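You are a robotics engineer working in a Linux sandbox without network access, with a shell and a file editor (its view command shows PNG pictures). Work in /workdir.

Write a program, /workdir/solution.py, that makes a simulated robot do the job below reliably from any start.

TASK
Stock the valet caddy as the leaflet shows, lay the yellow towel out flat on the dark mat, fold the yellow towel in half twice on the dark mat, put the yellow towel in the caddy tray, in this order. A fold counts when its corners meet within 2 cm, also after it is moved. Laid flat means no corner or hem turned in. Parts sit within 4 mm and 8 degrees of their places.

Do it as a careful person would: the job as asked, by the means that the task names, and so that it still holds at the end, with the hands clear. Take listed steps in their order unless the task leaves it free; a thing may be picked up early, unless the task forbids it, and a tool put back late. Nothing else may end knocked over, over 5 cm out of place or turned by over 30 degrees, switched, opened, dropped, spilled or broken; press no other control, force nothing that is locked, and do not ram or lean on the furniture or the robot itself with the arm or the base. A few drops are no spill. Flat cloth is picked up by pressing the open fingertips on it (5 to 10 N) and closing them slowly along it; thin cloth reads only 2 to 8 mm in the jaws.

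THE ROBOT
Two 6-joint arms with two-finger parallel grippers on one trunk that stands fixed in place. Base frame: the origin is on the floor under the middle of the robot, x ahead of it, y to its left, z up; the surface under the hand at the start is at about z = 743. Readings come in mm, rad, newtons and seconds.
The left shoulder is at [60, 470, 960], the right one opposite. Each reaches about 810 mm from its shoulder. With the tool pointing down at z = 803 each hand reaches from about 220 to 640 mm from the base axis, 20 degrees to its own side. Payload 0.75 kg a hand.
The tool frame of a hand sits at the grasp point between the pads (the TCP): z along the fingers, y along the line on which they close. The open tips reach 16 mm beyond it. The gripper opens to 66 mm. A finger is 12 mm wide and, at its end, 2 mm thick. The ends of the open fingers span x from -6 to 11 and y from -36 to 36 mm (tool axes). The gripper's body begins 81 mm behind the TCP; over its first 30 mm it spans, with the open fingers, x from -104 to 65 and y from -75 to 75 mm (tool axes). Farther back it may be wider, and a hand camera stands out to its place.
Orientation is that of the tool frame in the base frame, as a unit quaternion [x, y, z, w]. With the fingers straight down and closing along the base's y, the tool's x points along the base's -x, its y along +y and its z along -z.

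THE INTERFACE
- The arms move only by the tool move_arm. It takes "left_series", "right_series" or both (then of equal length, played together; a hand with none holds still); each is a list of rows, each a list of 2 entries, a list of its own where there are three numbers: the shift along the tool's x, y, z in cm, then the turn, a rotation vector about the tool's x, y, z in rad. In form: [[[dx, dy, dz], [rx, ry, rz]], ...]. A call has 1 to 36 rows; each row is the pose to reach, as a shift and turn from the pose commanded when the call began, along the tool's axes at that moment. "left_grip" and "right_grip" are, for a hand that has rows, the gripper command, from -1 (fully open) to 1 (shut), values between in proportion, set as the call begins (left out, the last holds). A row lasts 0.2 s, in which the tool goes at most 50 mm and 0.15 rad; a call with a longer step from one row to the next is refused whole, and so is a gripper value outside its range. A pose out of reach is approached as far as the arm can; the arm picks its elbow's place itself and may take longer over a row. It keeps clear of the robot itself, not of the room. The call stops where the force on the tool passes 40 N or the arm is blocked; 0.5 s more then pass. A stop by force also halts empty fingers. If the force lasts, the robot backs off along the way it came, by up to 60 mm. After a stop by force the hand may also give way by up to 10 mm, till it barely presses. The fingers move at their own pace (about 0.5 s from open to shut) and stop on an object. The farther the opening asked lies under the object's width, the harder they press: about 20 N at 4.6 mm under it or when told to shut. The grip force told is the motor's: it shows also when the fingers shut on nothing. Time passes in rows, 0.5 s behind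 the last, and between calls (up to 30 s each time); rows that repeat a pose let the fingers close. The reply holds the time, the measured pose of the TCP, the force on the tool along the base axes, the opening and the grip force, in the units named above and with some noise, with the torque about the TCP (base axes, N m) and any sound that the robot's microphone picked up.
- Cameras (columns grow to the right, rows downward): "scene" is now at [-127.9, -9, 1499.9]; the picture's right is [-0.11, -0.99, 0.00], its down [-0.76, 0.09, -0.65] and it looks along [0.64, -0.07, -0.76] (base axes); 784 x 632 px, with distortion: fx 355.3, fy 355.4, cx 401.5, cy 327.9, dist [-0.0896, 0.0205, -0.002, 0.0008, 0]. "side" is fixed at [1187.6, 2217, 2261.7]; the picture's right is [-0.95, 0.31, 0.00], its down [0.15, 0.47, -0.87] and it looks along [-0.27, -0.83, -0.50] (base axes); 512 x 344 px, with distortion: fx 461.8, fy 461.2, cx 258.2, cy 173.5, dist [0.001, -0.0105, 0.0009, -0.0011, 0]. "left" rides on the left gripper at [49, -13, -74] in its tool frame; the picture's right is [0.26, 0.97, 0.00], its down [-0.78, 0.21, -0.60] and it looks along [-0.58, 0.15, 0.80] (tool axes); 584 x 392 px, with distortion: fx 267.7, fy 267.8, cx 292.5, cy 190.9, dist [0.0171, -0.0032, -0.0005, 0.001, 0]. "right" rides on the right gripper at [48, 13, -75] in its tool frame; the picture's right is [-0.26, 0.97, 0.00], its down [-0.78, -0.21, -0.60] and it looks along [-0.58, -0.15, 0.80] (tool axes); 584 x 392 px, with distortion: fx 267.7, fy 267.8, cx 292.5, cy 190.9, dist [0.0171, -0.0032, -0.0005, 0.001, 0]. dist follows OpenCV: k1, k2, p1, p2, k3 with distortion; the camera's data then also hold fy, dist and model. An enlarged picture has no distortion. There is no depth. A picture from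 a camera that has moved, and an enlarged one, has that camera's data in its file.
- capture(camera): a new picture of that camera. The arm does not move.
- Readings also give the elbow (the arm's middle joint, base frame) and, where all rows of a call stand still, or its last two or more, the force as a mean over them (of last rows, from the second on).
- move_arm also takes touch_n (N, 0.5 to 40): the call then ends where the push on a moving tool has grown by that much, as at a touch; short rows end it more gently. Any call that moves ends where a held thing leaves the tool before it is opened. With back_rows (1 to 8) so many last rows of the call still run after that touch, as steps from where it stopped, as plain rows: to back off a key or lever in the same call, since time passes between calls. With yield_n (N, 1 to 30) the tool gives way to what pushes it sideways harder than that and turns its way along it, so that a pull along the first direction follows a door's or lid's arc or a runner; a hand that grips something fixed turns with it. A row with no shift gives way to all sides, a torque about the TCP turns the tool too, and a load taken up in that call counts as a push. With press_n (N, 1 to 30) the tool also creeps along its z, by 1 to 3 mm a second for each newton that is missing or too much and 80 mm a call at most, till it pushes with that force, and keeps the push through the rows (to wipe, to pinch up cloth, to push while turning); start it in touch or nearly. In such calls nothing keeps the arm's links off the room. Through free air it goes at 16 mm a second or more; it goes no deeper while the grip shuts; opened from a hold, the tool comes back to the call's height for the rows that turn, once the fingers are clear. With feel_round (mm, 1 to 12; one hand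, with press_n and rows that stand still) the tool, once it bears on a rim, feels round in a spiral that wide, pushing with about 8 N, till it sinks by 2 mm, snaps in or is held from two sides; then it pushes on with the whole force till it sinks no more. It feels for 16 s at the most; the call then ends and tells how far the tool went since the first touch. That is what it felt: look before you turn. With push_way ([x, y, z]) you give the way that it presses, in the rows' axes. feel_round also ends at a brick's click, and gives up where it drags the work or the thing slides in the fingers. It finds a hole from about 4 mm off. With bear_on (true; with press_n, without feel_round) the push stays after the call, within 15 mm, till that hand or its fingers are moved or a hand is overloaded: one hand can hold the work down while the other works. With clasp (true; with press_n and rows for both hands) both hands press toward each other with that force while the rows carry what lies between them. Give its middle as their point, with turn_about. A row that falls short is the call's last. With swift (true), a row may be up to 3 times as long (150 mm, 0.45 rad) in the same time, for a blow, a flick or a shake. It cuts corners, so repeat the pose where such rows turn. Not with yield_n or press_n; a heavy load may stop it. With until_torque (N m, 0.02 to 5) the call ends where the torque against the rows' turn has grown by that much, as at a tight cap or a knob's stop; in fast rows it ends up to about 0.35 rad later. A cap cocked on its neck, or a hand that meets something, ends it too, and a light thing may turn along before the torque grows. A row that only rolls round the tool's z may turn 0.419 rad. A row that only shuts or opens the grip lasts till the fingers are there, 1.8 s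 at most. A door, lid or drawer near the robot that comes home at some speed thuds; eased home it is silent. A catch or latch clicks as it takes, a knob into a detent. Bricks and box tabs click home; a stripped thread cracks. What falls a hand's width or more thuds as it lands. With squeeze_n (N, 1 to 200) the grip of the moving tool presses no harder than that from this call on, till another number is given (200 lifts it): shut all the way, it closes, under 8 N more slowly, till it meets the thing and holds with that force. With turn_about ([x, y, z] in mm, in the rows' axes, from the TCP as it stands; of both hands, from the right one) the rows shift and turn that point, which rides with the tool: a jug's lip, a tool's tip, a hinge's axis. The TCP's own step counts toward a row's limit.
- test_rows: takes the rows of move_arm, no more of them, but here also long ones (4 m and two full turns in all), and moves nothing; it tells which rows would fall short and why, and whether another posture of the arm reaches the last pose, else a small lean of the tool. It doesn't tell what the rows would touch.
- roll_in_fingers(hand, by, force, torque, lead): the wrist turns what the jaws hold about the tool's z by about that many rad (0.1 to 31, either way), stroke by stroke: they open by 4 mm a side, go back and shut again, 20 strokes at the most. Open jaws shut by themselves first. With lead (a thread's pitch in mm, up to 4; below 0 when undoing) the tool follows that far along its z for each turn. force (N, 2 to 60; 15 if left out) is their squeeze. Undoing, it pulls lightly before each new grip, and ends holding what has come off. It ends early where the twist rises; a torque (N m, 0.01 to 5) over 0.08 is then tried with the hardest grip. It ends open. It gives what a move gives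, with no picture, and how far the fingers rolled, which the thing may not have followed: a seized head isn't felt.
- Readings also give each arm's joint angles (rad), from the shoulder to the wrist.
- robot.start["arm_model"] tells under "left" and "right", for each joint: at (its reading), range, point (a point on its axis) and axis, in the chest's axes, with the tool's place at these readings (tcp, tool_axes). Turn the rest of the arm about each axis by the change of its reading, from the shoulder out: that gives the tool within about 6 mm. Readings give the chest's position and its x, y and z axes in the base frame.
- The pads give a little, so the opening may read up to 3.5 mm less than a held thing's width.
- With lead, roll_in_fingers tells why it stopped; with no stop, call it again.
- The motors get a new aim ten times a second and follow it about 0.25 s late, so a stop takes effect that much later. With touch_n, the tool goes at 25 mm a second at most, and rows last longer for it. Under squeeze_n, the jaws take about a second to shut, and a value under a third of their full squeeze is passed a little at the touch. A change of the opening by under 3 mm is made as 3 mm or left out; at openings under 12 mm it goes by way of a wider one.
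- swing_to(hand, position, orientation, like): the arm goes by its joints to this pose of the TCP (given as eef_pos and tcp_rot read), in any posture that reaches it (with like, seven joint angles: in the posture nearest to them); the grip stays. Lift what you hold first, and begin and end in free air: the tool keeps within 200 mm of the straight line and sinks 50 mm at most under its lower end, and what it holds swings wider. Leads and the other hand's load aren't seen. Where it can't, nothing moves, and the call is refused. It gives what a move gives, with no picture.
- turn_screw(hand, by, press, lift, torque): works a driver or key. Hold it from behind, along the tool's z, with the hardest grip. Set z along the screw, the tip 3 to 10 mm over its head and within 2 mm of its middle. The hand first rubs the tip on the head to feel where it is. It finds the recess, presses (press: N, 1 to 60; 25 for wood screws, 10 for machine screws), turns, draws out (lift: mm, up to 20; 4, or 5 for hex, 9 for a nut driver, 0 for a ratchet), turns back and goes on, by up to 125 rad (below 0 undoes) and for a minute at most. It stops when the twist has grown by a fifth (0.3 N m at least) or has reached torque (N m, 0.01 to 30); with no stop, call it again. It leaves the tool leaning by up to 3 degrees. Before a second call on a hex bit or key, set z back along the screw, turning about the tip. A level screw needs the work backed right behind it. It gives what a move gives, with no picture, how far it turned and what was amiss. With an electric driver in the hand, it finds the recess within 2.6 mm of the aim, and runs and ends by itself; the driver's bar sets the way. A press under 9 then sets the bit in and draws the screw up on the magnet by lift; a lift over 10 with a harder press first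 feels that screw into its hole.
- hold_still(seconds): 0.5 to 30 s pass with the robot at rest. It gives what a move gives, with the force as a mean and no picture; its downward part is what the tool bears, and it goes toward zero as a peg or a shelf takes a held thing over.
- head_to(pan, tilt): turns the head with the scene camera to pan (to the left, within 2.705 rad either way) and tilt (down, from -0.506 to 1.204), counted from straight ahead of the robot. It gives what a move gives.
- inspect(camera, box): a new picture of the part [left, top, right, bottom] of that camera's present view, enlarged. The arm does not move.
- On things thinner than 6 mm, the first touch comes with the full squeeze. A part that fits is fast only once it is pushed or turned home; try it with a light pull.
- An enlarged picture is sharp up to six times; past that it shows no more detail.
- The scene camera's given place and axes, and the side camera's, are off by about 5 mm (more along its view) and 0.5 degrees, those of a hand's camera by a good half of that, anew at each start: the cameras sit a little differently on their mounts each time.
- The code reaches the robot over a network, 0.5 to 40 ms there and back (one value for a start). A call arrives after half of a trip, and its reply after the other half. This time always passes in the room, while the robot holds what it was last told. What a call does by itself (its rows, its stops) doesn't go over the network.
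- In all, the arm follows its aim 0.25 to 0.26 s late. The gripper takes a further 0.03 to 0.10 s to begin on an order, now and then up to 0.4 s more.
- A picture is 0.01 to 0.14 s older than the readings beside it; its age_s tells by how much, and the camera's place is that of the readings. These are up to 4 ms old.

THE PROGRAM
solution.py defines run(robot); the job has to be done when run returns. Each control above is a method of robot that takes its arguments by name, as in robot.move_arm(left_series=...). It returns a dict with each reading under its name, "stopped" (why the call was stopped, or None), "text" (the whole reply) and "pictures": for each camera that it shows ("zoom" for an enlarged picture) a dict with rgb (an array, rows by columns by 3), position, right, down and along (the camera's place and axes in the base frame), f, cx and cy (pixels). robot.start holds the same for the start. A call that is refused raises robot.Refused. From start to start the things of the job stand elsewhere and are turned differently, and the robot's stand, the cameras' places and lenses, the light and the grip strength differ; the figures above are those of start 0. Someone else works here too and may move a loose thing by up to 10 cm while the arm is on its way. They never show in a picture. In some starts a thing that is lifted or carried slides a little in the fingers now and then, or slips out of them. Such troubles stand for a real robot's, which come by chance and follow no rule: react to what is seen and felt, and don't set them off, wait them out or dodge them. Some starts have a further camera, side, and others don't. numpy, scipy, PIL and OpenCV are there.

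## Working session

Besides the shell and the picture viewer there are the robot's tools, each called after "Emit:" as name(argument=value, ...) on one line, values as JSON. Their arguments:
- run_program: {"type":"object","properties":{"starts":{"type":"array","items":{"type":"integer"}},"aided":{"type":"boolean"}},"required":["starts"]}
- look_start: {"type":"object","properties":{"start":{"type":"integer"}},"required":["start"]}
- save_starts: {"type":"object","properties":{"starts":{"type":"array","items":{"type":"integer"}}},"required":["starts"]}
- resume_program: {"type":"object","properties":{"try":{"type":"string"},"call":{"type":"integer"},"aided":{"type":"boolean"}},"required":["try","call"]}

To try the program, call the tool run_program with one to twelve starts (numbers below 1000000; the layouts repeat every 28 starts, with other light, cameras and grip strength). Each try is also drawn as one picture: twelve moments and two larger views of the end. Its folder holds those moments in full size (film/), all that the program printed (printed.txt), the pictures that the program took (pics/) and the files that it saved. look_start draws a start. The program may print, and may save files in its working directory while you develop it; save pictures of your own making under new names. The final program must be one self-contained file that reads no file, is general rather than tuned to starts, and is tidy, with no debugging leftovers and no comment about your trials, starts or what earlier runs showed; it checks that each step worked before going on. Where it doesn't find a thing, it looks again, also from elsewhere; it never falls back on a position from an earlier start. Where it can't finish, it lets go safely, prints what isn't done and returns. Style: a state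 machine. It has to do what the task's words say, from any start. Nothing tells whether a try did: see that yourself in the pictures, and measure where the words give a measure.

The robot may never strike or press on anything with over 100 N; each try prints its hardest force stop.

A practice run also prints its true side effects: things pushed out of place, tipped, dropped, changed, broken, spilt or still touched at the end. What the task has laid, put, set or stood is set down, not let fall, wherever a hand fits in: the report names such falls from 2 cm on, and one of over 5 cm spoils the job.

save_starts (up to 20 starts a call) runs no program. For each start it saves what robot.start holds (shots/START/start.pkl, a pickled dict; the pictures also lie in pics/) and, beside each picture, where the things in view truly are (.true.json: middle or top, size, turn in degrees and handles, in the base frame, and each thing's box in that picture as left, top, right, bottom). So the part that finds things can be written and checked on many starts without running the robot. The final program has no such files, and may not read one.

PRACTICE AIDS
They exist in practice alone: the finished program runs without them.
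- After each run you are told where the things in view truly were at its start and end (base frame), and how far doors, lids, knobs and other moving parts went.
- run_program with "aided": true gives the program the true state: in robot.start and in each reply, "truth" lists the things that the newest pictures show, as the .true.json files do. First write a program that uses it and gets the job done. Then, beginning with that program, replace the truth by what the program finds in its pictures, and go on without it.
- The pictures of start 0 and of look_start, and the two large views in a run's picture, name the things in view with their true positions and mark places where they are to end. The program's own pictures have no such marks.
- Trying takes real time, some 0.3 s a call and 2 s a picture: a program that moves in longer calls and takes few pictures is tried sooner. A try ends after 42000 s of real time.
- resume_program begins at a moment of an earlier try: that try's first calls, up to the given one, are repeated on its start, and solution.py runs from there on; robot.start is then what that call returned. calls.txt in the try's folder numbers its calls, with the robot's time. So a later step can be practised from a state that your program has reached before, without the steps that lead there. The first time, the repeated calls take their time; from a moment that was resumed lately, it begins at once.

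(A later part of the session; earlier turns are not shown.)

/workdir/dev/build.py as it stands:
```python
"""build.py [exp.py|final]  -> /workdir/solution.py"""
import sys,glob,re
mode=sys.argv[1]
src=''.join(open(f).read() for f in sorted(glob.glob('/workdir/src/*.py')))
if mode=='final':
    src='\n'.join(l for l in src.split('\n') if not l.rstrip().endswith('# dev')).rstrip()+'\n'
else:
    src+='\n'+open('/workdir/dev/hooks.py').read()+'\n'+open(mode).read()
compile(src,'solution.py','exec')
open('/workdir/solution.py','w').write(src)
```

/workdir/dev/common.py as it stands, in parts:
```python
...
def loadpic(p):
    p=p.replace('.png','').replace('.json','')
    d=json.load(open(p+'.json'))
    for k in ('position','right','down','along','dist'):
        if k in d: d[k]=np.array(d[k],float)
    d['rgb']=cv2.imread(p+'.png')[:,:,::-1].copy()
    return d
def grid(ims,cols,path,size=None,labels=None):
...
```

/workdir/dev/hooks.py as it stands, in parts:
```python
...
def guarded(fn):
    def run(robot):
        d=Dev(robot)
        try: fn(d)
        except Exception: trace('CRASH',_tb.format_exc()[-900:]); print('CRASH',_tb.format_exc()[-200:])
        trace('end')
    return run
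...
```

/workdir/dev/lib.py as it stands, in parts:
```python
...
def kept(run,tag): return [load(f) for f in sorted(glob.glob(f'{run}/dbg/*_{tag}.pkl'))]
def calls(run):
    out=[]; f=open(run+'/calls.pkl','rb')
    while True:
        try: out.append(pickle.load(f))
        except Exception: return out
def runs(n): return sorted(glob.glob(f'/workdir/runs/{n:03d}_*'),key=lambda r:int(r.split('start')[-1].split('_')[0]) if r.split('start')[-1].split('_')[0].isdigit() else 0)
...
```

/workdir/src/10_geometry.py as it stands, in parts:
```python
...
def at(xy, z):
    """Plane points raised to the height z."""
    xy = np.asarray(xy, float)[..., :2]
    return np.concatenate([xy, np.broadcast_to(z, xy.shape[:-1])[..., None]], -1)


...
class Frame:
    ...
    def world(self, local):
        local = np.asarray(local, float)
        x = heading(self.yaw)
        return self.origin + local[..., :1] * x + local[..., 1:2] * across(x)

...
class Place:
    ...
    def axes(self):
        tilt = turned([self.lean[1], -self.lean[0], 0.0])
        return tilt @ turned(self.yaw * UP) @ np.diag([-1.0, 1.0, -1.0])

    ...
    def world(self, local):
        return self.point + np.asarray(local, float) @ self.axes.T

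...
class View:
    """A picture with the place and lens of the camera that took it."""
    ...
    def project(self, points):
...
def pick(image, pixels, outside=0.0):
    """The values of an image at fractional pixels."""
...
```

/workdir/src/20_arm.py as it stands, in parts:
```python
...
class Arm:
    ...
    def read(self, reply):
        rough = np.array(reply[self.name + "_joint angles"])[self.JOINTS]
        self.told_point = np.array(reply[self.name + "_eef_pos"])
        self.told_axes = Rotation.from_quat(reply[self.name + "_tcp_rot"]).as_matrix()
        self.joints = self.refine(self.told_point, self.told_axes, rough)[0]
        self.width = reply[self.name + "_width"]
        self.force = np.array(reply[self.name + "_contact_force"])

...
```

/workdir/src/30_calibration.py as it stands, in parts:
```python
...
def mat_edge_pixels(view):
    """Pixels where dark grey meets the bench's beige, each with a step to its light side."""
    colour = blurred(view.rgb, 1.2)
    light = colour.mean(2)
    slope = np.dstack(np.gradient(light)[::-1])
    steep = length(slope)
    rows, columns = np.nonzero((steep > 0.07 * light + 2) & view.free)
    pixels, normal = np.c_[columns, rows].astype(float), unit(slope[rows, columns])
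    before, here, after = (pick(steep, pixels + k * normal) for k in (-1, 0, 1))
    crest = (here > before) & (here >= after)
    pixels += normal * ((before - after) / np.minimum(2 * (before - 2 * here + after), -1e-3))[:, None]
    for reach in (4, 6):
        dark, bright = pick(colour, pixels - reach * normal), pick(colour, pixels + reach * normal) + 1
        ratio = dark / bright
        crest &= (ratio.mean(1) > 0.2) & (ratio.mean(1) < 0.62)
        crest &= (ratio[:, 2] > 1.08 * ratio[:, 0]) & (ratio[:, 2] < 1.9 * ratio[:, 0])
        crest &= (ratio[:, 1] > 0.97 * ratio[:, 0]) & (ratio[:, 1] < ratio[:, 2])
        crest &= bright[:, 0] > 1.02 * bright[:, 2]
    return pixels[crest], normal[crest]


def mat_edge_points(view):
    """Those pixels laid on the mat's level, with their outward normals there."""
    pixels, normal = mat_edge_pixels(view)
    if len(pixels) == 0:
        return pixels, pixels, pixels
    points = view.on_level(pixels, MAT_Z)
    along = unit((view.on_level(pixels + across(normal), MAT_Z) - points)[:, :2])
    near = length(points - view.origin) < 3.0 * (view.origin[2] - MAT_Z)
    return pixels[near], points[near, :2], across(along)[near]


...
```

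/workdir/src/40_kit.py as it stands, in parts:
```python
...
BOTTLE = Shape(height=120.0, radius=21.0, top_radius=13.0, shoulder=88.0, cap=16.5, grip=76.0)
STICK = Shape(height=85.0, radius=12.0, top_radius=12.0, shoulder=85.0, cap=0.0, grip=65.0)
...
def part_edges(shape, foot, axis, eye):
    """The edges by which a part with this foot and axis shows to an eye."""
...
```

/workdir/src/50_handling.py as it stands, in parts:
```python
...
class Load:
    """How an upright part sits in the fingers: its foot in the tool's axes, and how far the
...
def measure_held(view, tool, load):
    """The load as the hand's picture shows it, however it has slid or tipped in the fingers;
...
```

```bash
cd /workdir; grep cal runs/016_start12/log.txt | cut -c1-100; grep -e seen runs/016_start5/log.txt; echo; grep -B8 -m1 TROUBLE runs/016_start3/log.txt | cut -c1-150; echo; grep -B26 -m1 'RESULT black' runs/016_start11/log.txt | cut -c1-150; echo;  grep -B60 -m1 TROUBLE runs/016_start8/log.txt | grep -e held -e enter -e sink -e moved| cut -c1-110
```

```text
[36 64s 86r] cal [435.2,-57.3] -0.38 inf
[70 125s 163r] cal [435.1,-56.7] 1.18 inf
[104 186s 239r] cal [435.3,-56.4] -0.77 inf
[138 247s 317r] cal [435.7,-56.8] -1.51 inf
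[54 94s 119r] red seen 0.89 [-3.0,0.0] [-2.0,-5.4,0.0]
[72 123s 159r] red seen 0.30 [3.0,3.0] None
[88 154s 196r] red seen 0.31 [6.0,6.0] None
[105 196s 246r] red seen 0.30 [0.0,6.0] None
[121 232s 291r] red seen 0.30 [0.0,6.0] None

[222 347s 482r]   sink False [1.1,1.5,-30.1] [1.5,0.4,3.1]
[227 351s 487r] RESULT black [-77.6,68.3] 790.00 0 [388.00,-419.00,760.00]
[227 351s 487r] == NEXT_PART
[227 351s 487r] == HAND_OVER
[228 353s 490r]   grip gap 11.72 pitch 0.00 roll -2.34
[230 360s 496r] white seen 0.66 [0.0,0.0] [-0.59,-0.9,0.0]
[231 362s 498r]   settle [1.82,0.31] 0.07 6.52
[232 364s 500r]    ! move_arm left hand out of reach, approached as far as the arm can: row 2 (row 2: the arm would meet the robot's body; short by 13
[233 365s 501r] TROUBLE the fingers met something on the way down

[373 583s 816r]   settle [1.17,-0.63] -1.22 3.96
[374 585s 817r]   settle [1.05,-0.44] -2.40 7.65
[375 586s 819r]   settle [0.98,0.34] -3.38 10.95
[376 587s 821r]   settle [-1.04,0.2] -3.48 9.21
[378 590s 825r]   enter True [1.39,-0.09,1.38] [2.0,0.0,2.6]
[380 591s 827r]   held [8.0,2.6,0.3,2.0] -6 0.65 [0.57,0.44,0.65,0.42,0.47,0.62,0.63]
[380 591s 827r] caddy contrast 0.51
[380 591s 827r]   caddy moved [-0.2,-0.14] -3.96
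[382 595s 832r]   settle [0.11,-0.08] -0.65 2.41
[383 596s 833r]   enter True [1.55,0.64,4.43] [-0.9,0.0,0.6]
[385 598s 836r]   held [3.5,3.7,0.93,3.32] 18 0.46 [0.36,0.31,0.33,0.34,0.46,0.45,0.47]
[385 598s 836r] caddy contrast 0.59
[385 598s 836r]   caddy moved [0.74,0.49] 6.00
[387 601s 840r]   settle [1.97,0.99] -2.57 7.58
[388 602s 842r]   settle [-0.12,-0.62] -2.86 5.84
[389 604s 844r]   enter False [0.6,0.9,-9.4] [0.9,0.6,2.9]
[390 605s 846r]   sink True [2.9,1.1,-17.2] [0.2,-0.5,2.6]
[391 606s 848r]   sink True [4.2,1.1,-17.4] [-0.4,0.6,2.5]
[392 607s 850r]   sink True [4.1,1.0,-17.5] [-1.3,-0.7,2.9]
[394 609s 853r]   held [4.9,-3.55,0.0,-2.21] 18 0.50 [0.40,0.45,0.40,0.45,0.50,0.43,0.45]
[394 609s 853r] caddy contrast 0.58
[394 609s 853r]   caddy moved [-0.13,-0.14] -0.54
[396 613s 858r]   settle [-0.32,-0.01] -1.28 7.91
[397 615s 860r]    ! move_arm stopped in row 3 (right hand): the held thing left the tool; the commanded pose is now the measured one
[397 615s 860r]   enter True [0.6,-0.2,-8.2] [1.5,0.9,1.1]
[398 617s 862r]   sink False [-0.6,-1.1,-32.1] [1.4,-0.4,3.9]
[403 621s 867r] RESULT black [-35.8,120.3] 792.00 90 [420.00,-424.00,760.00]

[78 123s 164r]   held [-7.5,-1.2,-1.0,0.5] 0 0.49 [0.49,0.40,0.32,0.17,0.19,0.17,0.17]
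[82 129s 175r]   held [-0.11,0.14,-0.3,-0.41] 0 0.48 [0.48,0.28,0.27,0.17,0.18,0.17,0.19]
[82 129s 175r]   caddy moved [-1.08,-0.3] -3.66
[85 134s 182r]   enter False [3.91,1.46,-2.79] [1.7,1.1,12.3]
[87 135s 185r]   held [1.61,-3.85,-0.04,0.52] 0 0.49 [0.49,0.26,0.31,0.24,0.23,0.22,0.23]
[87 135s 185r]   caddy moved [0.04,0.09] -6.48
[94 145s 201r]   enter True [3.47,0.29,-3.1] [0.5,1.4,5.3]
[96 147s 204r]   held [1.49,-1.95,-0.07,0.35] 0 0.47 [0.47,0.33,0.27,0.23,0.23,0.23,0.24]
[96 147s 204r]   caddy moved [-0.22,0.22] 1.14
[100 153s 214r]   enter False [1.73,1.34,-3.14] [0.0,1.4,11.2]
[102 154s 217r]   held [1.2,-1.85,0.06,-0.11] 0 0.48 [0.48,0.30,0.32,0.22,0.22,0.25,0.24]
[102 154s 217r]   caddy moved [-0.16,-0.17] 1.02
[107 161s 228r]   enter False [4.21,1.23,-2.87] [2.1,-1.2,12.1]
[109 163s 232r]   held [0.7,-1.9,-0.36,0.29] 0 0.46 [0.46,0.32,0.27,0.19,0.20,0.23,0.25]
[109 163s 232r]   caddy moved [0.1,-0.19] 2.40
[116 173s 247r]   enter True [5.3,1.9,-3.2] [-0.1,0.7,5.2]
[118 174s 250r]   held [0.71,-2.21,-0.03,0.06] 0 0.43 [0.43,0.26,0.26,0.21,0.22,0.23,0.22]
[118 174s 250r]   caddy moved [0.45,-0.09] 3.96
[121 179s 258r]   enter False [3.97,2.21,-2.96] [0.9,-0.4,11.9]
[123 180s 261r]   held [0.6,-1.06,-0.2,0.18] 0 0.40 [0.40,0.26,0.28,0.22,0.23,0.21,0.22]
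[123 180s 261r]   caddy moved [-0.17,-0.15] -1.20
[127 186s 271r]   enter False [3.48,0.82,-2.87] [-0.9,-0.9,10.4]
[129 188s 274r]   held [0.19,-0.46,0.33,-0.29] 0 0.41 [0.41,0.31,0.31,0.21,0.22,0.21,0.22]
[129 188s 274r]   caddy moved [0.6,-0.22] 10.92
[134 195s 285r]   enter False [1.94,0.85,-2.54] [-4.0,-2.3,12.0]
```

```bash
cd /workdir/dev; cat > vheld.py <<'E'
from lib import *
def draw(k):
    v=k['obj']; sh=BOTTLE if k['load'][2]>100 else STICK; ld=Load(sh,np.array(k['load'][0]),k['load'][1]); t=k['tool']
    im=cv2.resize(v.rgb,None,fx=2,fy=2); m=measure_held(v,t,ld) or ld
    for l,c in ((ld,(255,255,0)),(m,(0,255,0))):
        for u in v.project(part_edges(sh,t.world(l.foot),t.axes@l.axis,v.origin)[:,0]): cv2.circle(im,(int(u[0]*2+1),int(u[1]*2+1)),2,c,-1)
    return im[:600,330:850]
if __name__=='__main__':
    ims=[];lab=[]
    for r,ns in ((8,(78,82,87,109,129)),(11,(365,366,367,368,369,370,371,372,380,385,394))):
        for k in kept(f'/workdir/runs/016_start{r}','held'):
            if k['n'] in ns: ims.append(draw(k)); lab.append(k['n'])
    grid(ims,5,'/workdir/view/a.png',size=(330,381),labels=lab)
E
python3 vheld.py; grep -B26 -m1 '^.373 ' ../runs/016_start11/log.txt | cut -c1-150 | tail -n 14; python3 - <<'E'
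from lib import *
for n,nm,kw,r in calls('/workdir/runs/016_start3'):
    if n==232: print(r['text'][-420:], r['left_eef_pos'])
k=kept('/workdir/runs/016_start5','hover')[1]; v=k['obj']; u=v.project(at(k['foot'],863.)); print(pick(v.rgb,u[None]),np.percentile(v.rgb.max(2),[50,85,95]))
E
```

```text
[359 559s 783r]   grip gap 12.75 pitch 0.00 roll 0.39
[359 559s 783r]   grip gap 47.82 pitch 0.00 roll -0.00
[361 563s 788r] black seen 0.62 [-9.0,-9.0] [-5.5,-5.2,0.0]
[362 565s 790r]   settle [0.42,-0.64] 0.19 4.49
[363 568s 792r]   settle [2.1,0.81] 0.14 6.45
[364 569s 794r]   settle [-0.18,0.19] -1.34 2.09
[365 570s 795r]   shut 21.80 [-0.1,0.4,63.8] [1.0,1.9,-1000.0]
[367 571s 797r]   held [-6.0,-3.5,-1.1,-0.4] -6 0.45 [0.40,0.12,0.45,0.37,0.31,0.28,0.31]
[367 571s 797r]   grip gap 14.30 pitch -0.03 roll 0.39
[367 571s 798r]   carry at 900.00
[371 580s 810r]   held [6.3,-2.5,2.5,2.8] 0 0.93 [0.93,0.92,0.28,0.43,0.51,0.53,0.64]
[371 580s 810r] caddy contrast 0.44
[371 580s 810r]   caddy moved [-1.14,0.06] 0.00
[373 583s 816r]   settle [1.17,-0.63] -1.22 3.96
right_tcp_rot: [-0.02, 1.0, 0.019, -0.001]
right_contact_force: [6.7, -0.2, 2.4]
right_torque: [-0.05, -0.25, 0.03]
right_width: 33.5
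right_grip_force: 0.1
right_joint angles: [-0.021, -0.312, 0.0, 1.927, 0.038, 1.532, -0.065]
right_elbow: [25.1, -469.0, 1264.1]
left joints allow a turn about the tool's z of: [0.0, 0.0]
chest position: [-0.0, 0.0, 959.9]
chest axes: [[1.0, 0.0, 0.0], [0.0, 1.0, 0.0], [0.0, 0.0, 1.0]] [193.0, 348.1, 819.1]
[[197.   220.08 226.42]] [ 81. 189. 207.]
```

View /workdir/view/a.png

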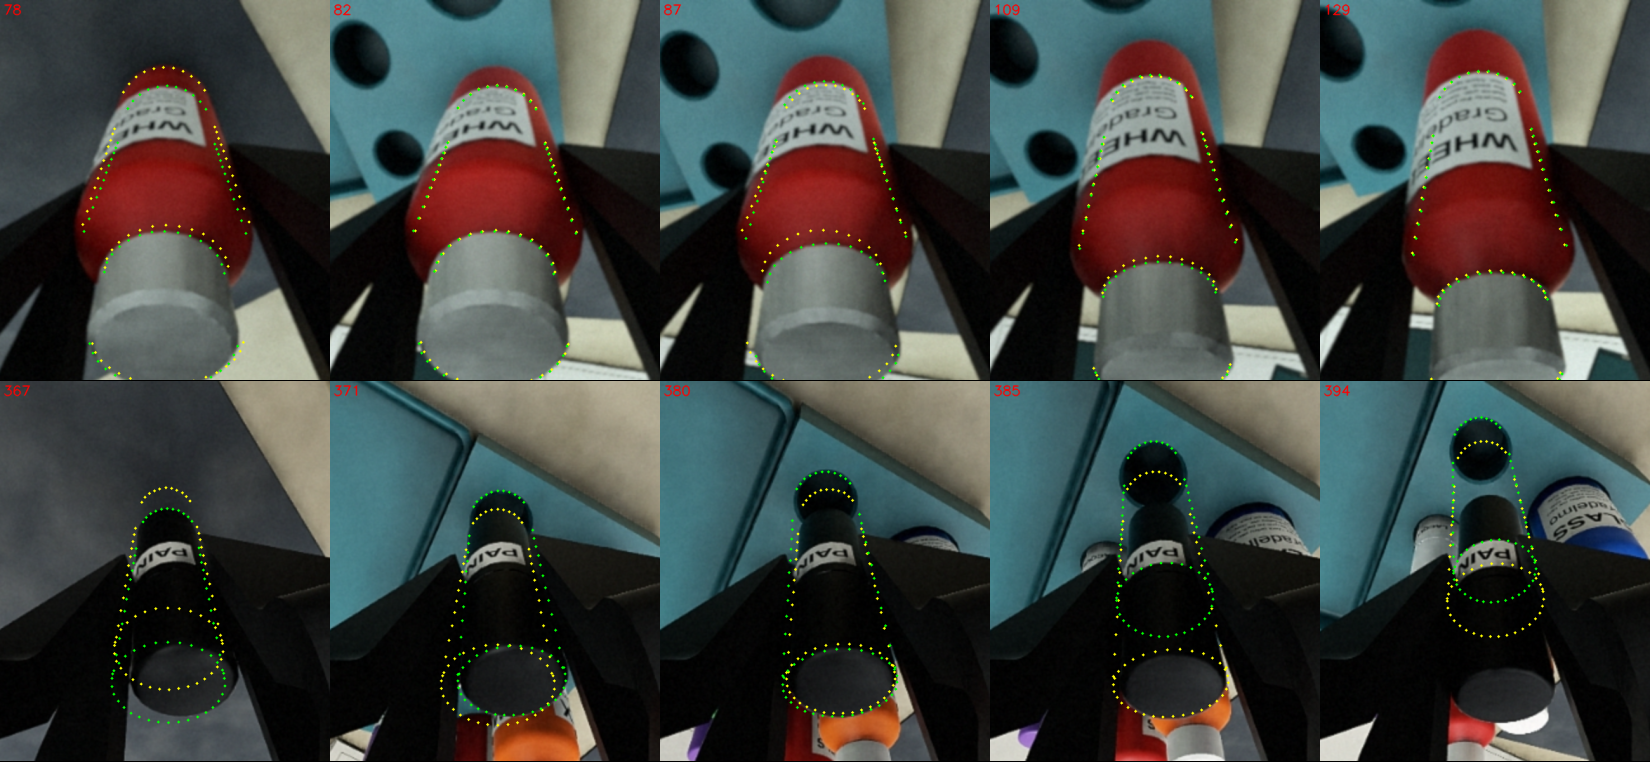

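```bash
cd /workdir/dev; python3 - <<'E'
from lib import *
for n,nm,kw,r in calls('/workdir/runs/016_start3'):
    if n==232: print([l for l in r['text'].split('\n') if 'reach' in l])
import lib
src=open('/workdir/src/30_calibration.py').read().split('def mat_edge_points')[0].replace("        crest &= bright[:, 0] > 1.02 * bright[:, 2]\n","").replace("return pixels[crest], normal[crest]","return bright[crest],dark[crest]")
exec(src)
for r in runs(16)+runs(12)[1:2]+runs(11):
    for c in ('left','right'):
        B,D=zip(*[mat_edge_pixels(View(loadpic(f))) for f in sorted(glob.glob(f'{r}/pics/*_{c}.png'))[1:9]]); B=np.vstack(B); D=np.vstack(D)
        b=np.median(B,0); d=np.median(D,0); print(r[-8:],c[0],len(B),b.round(),b/b[1],np.median(D/B,0),end=' | ')
    print()
E
cd ..; cat > exp/e5.py <<'E'
def main(robot):
    for rows in ([[[0,0,4.6],[0,0,0]]],[[[0,0,1],[0,0,0]]],[[[0,0,1],[0,0,0]],[[0,0,5],[0,0,1]]]):
        r=robot.test_rows(left_series=rows); print({k:v for k,v in r.items()})
run=guarded(main)
E
python3 dev/build.py exp/e5.py
```

```text
["left hand out of reach, approached as far as the arm can: row 2 (row 2: the arm would meet the robot's body; short by 13.0 mm and 0.0 rad)"]
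6_start3 l 8147 [183. 173. 147.] [1.06 1.   0.85] [0.35 0.4  0.48] | 6_start3 r 7027 [190. 183. 159.] [1.04 1.   0.87] [0.36 0.4  0.48] | 
6_start5 l 7351 [197. 186. 156.] [1.06 1.   0.84] [0.35 0.39 0.46] | 6_start5 r 8617 [174. 185. 164.] [0.94 1.   0.89] [0.33 0.38 0.46] | 
6_start8 l 7654 [180. 181. 158.] [1.   1.   0.87] [0.35 0.39 0.47] | 6_start8 r 7837 [180. 184. 163.] [0.98 1.   0.88] [0.35 0.39 0.47] | 
_start11 l 8813 [198. 193. 172.] [1.03 1.   0.89] [0.35 0.39 0.47] | _start11 r 7563 [176. 170. 149.] [1.04 1.   0.87] [0.35 0.39 0.47] | 
_start12 l 9077 [178. 194. 181.] [0.92 1.   0.93] [0.34 0.39 0.47] | _start12 r 7401 [203. 193. 163.] [1.05 1.   0.84] [0.35 0.4  0.47] | 
_start13 l 7791 [168. 166. 145.] [1.01 1.   0.88] [0.33 0.37 0.45] | _start13 r 7464 [194. 185. 161.] [1.04 1.   0.87] [0.34 0.38 0.46] | 
2_start4 l 7284 [172. 168. 143.] [1.02 1.   0.85] [0.34 0.38 0.46] | 2_start4 r 7272 [188. 180. 160.] [1.04 1.   0.89] [0.34 0.38 0.46] | 
1_start0 l 5925 [178. 174. 150.] [1.03 1.   0.87] [0.33 0.37 0.45] | 1_start0 r 5940 [183. 178. 152.] [1.03 1.   0.85] [0.33 0.37 0.45] | 
1_start1 l 6770 [199. 193. 165.] [1.03 1.   0.86] [0.33 0.37 0.46] | 1_start1 r 6362 [210. 204. 176.] [1.03 1.   0.86] [0.33 0.38 0.46] | 
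1_start2 l 5889 [186. 178. 149.] [1.04 1.   0.84] [0.33 0.37 0.45] | 1_start2 r 6605 [199. 191. 164.] [1.04 1.   0.85] [0.33 0.37 0.46] | 
1_start3 l 5833 [183. 173. 146.] [1.06 1.   0.85] [0.35 0.39 0.47] | 1_start3 r 5826 [191. 184. 160.] [1.04 1.   0.87] [0.36 0.4  0.48] | 
```

Emit:
resume_program(try="016_start3", call=231)

```text
start 3: the program ran to its end; ended at 362 s after 3 calls; force stops 0; side effects: none; picture: runs/017_start3/film.png
truly, at the start (base frame, mm): valet caddy middle [388.0, -419.0, 760.0], turned -96.0 degrees; glass cleaner bottle middle [223.0, 265.0, 800.0], turned 141.0 degrees; wax bottle middle [310.0, 257.0, 800.0], turned -130.0 degrees; wheel cleaner bottle middle [218.0, 481.0, 800.0], turned -55.0 degrees; touch-up paint stick middle [288.0, 331.0, 782.0], turned -143.0 degrees; lacquer stick middle [192.0, 346.0, 782.0], turned 170.0 degrees; door seal stick middle [320.0, 520.0, 782.0], turned -83.0 degrees; lock oil stick middle [383.0, 431.0, 782.0], turned 105.0 degrees; yellow towel middle [491.0, 307.0, 760.0], its own corners [[504.0, 342.0, 741.0], [582.0, 278.0, 774.0], [580.0, 320.0, 769.0], [343.0, 269.0, 742.0]], 28% lying open; dark mat top [385.0, -10.0, 743.0], turned -90.0 degrees; caddy tray top [329.0, -413.0, 744.0], turned -96.0 degrees
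truly, at the end (base frame, mm): valet caddy middle [388.0, -419.0, 760.0], turned -96.0 degrees; glass cleaner bottle middle [521.0, -363.0, 808.0], turned -37.0 degrees; wax bottle middle [514.0, -432.0, 808.0], turned 146.0 degrees; wheel cleaner bottle middle [507.0, -499.0, 808.0], turned -133.0 degrees; touch-up paint stick middle [464.0, -349.0, 790.0], turned 108.0 degrees; lacquer stick middle [192.0, 346.0, 782.0], turned 170.0 degrees; door seal stick middle [320.0, 520.0, 782.0], turned -83.0 degrees; lock oil stick middle [383.0, 431.0, 782.0], turned 105.0 degrees; yellow towel middle [491.0, 307.0, 760.0], its own corners [[504.0, 342.0, 741.0], [582.0, 278.0, 774.0], [580.0, 320.0, 769.0], [343.0, 269.0, 742.0]], 28% lying open; dark mat top [385.0, -10.0, 743.0], turned -90.0 degrees; caddy tray top [329.0, -413.0, 744.0], turned -96.0 degrees
{'stopped': None, 'text': "left hand would fall short: row 1 (row 1: the arm would meet the robot's body; short by 16.0 mm and 0.0 rad; no clear posture reaches the last pose from here; it does with the tool turned by [-0.017, 0.262, 0.0] rad about the base axes)", 'left hand would fall short': "row 1 (row 1: the arm would meet the robot's body; short by 16.0 mm and 0.0 rad; no clear posture reaches the last pose from here; it does with the tool turned by [-0.017, 0.262, 0.0] rad about the base axes)", 'pictures': {}}
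{'stopped': None, 'text': 'every row is in reach', 'every row is in reach': '', 'pictures': {}}
{'stopped': None, 'text': "left hand would fall short: row 2 (row 2: the arm would meet the robot's body; short by 31.0 mm and 0.785 rad; no clear posture reaches the last pose from here)", 'left hand would fall short': "row 2 (row 2: the arm would meet the robot's body; short by 31.0 mm and 0.785 rad; no clear posture reaches the last pose from here)", 'pictures': {}}
```

```bash
cd /workdir && ls && wc -l src/*.py dev/*.py exp/*.py && cat src/00_head.py src/10_geometry.py
```

```text
dev
exp
pics
runs
shots
solution.py
src
start0
view
    28 src/00_head.py
   169 src/10_geometry.py
   293 src/20_arm.py
   126 src/30_calibration.py
   257 src/40_kit.py
   215 src/50_handling.py
   186 src/80_stock.py
    61 dev/align.py
    10 dev/build.py
    68 dev/common.py
    58 dev/design.py
    67 dev/explib.py
    40 dev/fing.py
    24 dev/fitcal.py
    22 dev/fric.py
    59 dev/hooks.py
    25 dev/lag.py
     8 dev/lag2.py
    27 dev/lib.py
     9 dev/plot.py
    13 dev/stiff.py
     8 dev/t_black.py
    18 dev/t_cal.py
    22 dev/t_kit.py
     7 dev/v1.py
     4 dev/v2.py
    11 dev/v3.py
    13 dev/vheld.py
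    12 exp/base.py
    37 exp/e1.py
    81 exp/e2.py
    69 exp/e2b.py
    13 exp/e3.py
    10 exp/e4.py
     4 exp/e5.py
  2074 total
"""Stocks the valet caddy, then spreads, folds and stows the yellow towel."""
import itertools
import math
from collections import Counter
from dataclasses import dataclass, field, replace
from enum import Enum, auto

import cv2
import numpy as np
from scipy import ndimage
from scipy.optimize import least_squares, linear_sum_assignment
from scipy.spatial.transform import Rotation

# Lengths are in mm and angles in rad, in the robot's base frame unless noted.
UP = np.array([0.0, 0.0, 1.0])
MAT_Z = 743.0
BENCH_Z = 740.0
MAT_HALF = np.array([200.0, 210.0])
DECK_X, DECK_Z = 170.0, 835.0       # front edge and top of the robot's own deck
TIP = 16.0                          # the fingertips reach this far beyond the TCP
FULL_OPENING = 66.0
TRAVEL_Z = 1010.0                   # a held bottle clears the standing ones


class Trouble(Exception):
    """A step did not work out; the state machine decides what to do about it."""


# ---------------------------------------------------------------- geometry

def turned(vector):
    """The rotation matrix of a rotation vector."""
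    return cv2.Rodrigues(np.asarray(vector, float))[0]


def turn_of(matrix):
    """The rotation vector of a rotation matrix."""
    return Rotation.from_matrix(matrix).as_rotvec()


def length(vector):
    return np.linalg.norm(vector, axis=-1)


def unit(vector):
    vector = np.asarray(vector, float)
    return vector / (length(vector)[..., None] + 1e-9)


def wrap(angle):
    return (angle + math.pi) % (2 * math.pi) - math.pi


def bearing(vector):
    return math.atan2(vector[1], vector[0])


def heading(angle):
    return np.stack([np.cos(angle), np.sin(angle)], -1)


def across(vector):
    """A plane vector turned a quarter turn to the left."""
    vector = np.asarray(vector, float)
    return np.stack([-vector[..., 1], vector[..., 0]], -1)


def at(xy, z):
    """Plane points raised to the height z."""
    xy = np.asarray(xy, float)[..., :2]
    return np.concatenate([xy, np.broadcast_to(z, xy.shape[:-1])[..., None]], -1)


@dataclass
class Frame:
    """A position and heading on the bench."""
    origin: np.ndarray
    yaw: float

    def world(self, local):
        local = np.asarray(local, float)
        x = heading(self.yaw)
        return self.origin + local[..., :1] * x + local[..., 1:2] * across(x)

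    def local(self, world):
        x = heading(self.yaw)
        offset = np.asarray(world, float)[..., :2] - self.origin
        return np.stack([offset @ x, offset @ across(x)], -1)


@dataclass
class Place:
    """A tool pose: the TCP, the heading the hand camera looks in when the fingers point
    down, and the lean of the fingers from the vertical (direction times angle)."""
    point: np.ndarray
    yaw: float
    lean: np.ndarray = field(default_factory=lambda: np.zeros(2))

    @property
    def axes(self):
        tilt = turned([self.lean[1], -self.lean[0], 0.0])
        return tilt @ turned(self.yaw * UP) @ np.diag([-1.0, 1.0, -1.0])

    @property
    def tip(self):
        return self.point + TIP * self.axes[:, 2]

    def world(self, local):
        return self.point + np.asarray(local, float) @ self.axes.T

    def local(self, world):
        return (np.asarray(world, float) - self.point) @ self.axes

    def shifted(self, shift):
        return replace(self, point=self.point + shift)

    def at_height(self, z):
        return replace(self, point=at(self.point, z))

    def with_tip(self, tip):
        return self.shifted(tip - self.tip)

    def toward(self, other, share):
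        return Place(self.point + share * (other.point - self.point),
                     self.yaw + share * (other.yaw - self.yaw),
                     self.lean + share * (other.lean - self.lean))


class View:
    """A picture with the place and lens of the camera that took it."""

    def __init__(self, picture):
        self.rgb = np.ascontiguousarray(picture["rgb"])
        self.origin = np.array(picture["position"], float)
        u, _, v = np.linalg.svd(np.array([picture["right"], picture["down"], picture["along"]]))
        self.axes = (u @ v).T
        self.lens = np.array([[picture["f"], 0, picture["cx"]],
                              [0, picture.get("fy", picture["f"]), picture["cy"]], [0, 0, 1.0]])
        self.distortion = np.array(picture.get("dist", np.zeros(5)), float)
        self.size = np.array(self.rgb.shape[1::-1])
        self.free = np.ones(self.rgb.shape[:2], bool)       # not hidden by the fingers

    def project(self, points):
        local = (np.asarray(points, float) - self.origin) @ self.axes
        depth = np.maximum(local[..., 2], 1e-3)
        x, y = local[..., 0] / depth, local[..., 1] / depth
        square = np.minimum(x * x + y * y, 4.0)
        k1, k2, p1, p2, k3 = self.distortion
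        gain = 1 + square * (k1 + square * (k2 + square * k3))
        x, y = np.clip(x, -9, 9), np.clip(y, -9, 9)
        u = x * gain + 2 * p1 * x * y + p2 * (square + 2 * x * x)
        v = y * gain + 2 * p2 * x * y + p1 * (square + 2 * y * y)
        return np.stack([u, v], -1) * self.lens.diagonal()[:2] + self.lens[:2, 2]

    def sight(self, pixels):
        """The directions of pixels in the camera's own axes."""
        pixels = np.asarray(pixels, float)
        flat = cv2.undistortPoints(pixels.reshape(-1, 1, 2), self.lens, self.distortion)
        return at(flat.reshape(pixels.shape), 1.0)

    def on_level(self, pixels, z):
        rays = self.sight(pixels) @ self.axes.T
        return self.origin + rays * ((z - self.origin[2]) / np.minimum(rays[..., 2:], -1e-3))

    def sample(self, image, points, outside=0.0):
        return pick(image, self.project(points), outside)

    def sees(self, points):
        return self.sample(self.free.astype(np.float32), points) > 0.99


def pick(image, pixels, outside=0.0):
    """The values of an image at fractional pixels."""
    image = np.asarray(image, np.float32)
    flat = np.asarray(pixels, np.float32).reshape(-1, 2)
    count = len(flat)
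    grid = np.resize(flat, (count // 1024 + 1, 1024, 2)) if count else np.zeros((1, 1, 2), np.float32)
    values = cv2.remap(image, grid, None, cv2.INTER_LINEAR, borderValue=(outside,) * 4)
    return values.reshape(-1, *image.shape[2:])[:count].reshape(pixels.shape[:-1] + image.shape[2:])


def blurred(image, sigma):
    return cv2.GaussianBlur(np.asarray(image, np.float32), (0, 0), sigma)


def disc(radius):
    return cv2.getStructuringElement(cv2.MORPH_ELLIPSE, (2 * int(radius) + 1,) * 2)


def grown(mask, radius):
    return cv2.dilate(mask.astype(np.uint8), disc(radius)) > 0


def shrunk(mask, radius):
    return cv2.erode(mask.astype(np.uint8), disc(radius)) > 0
```

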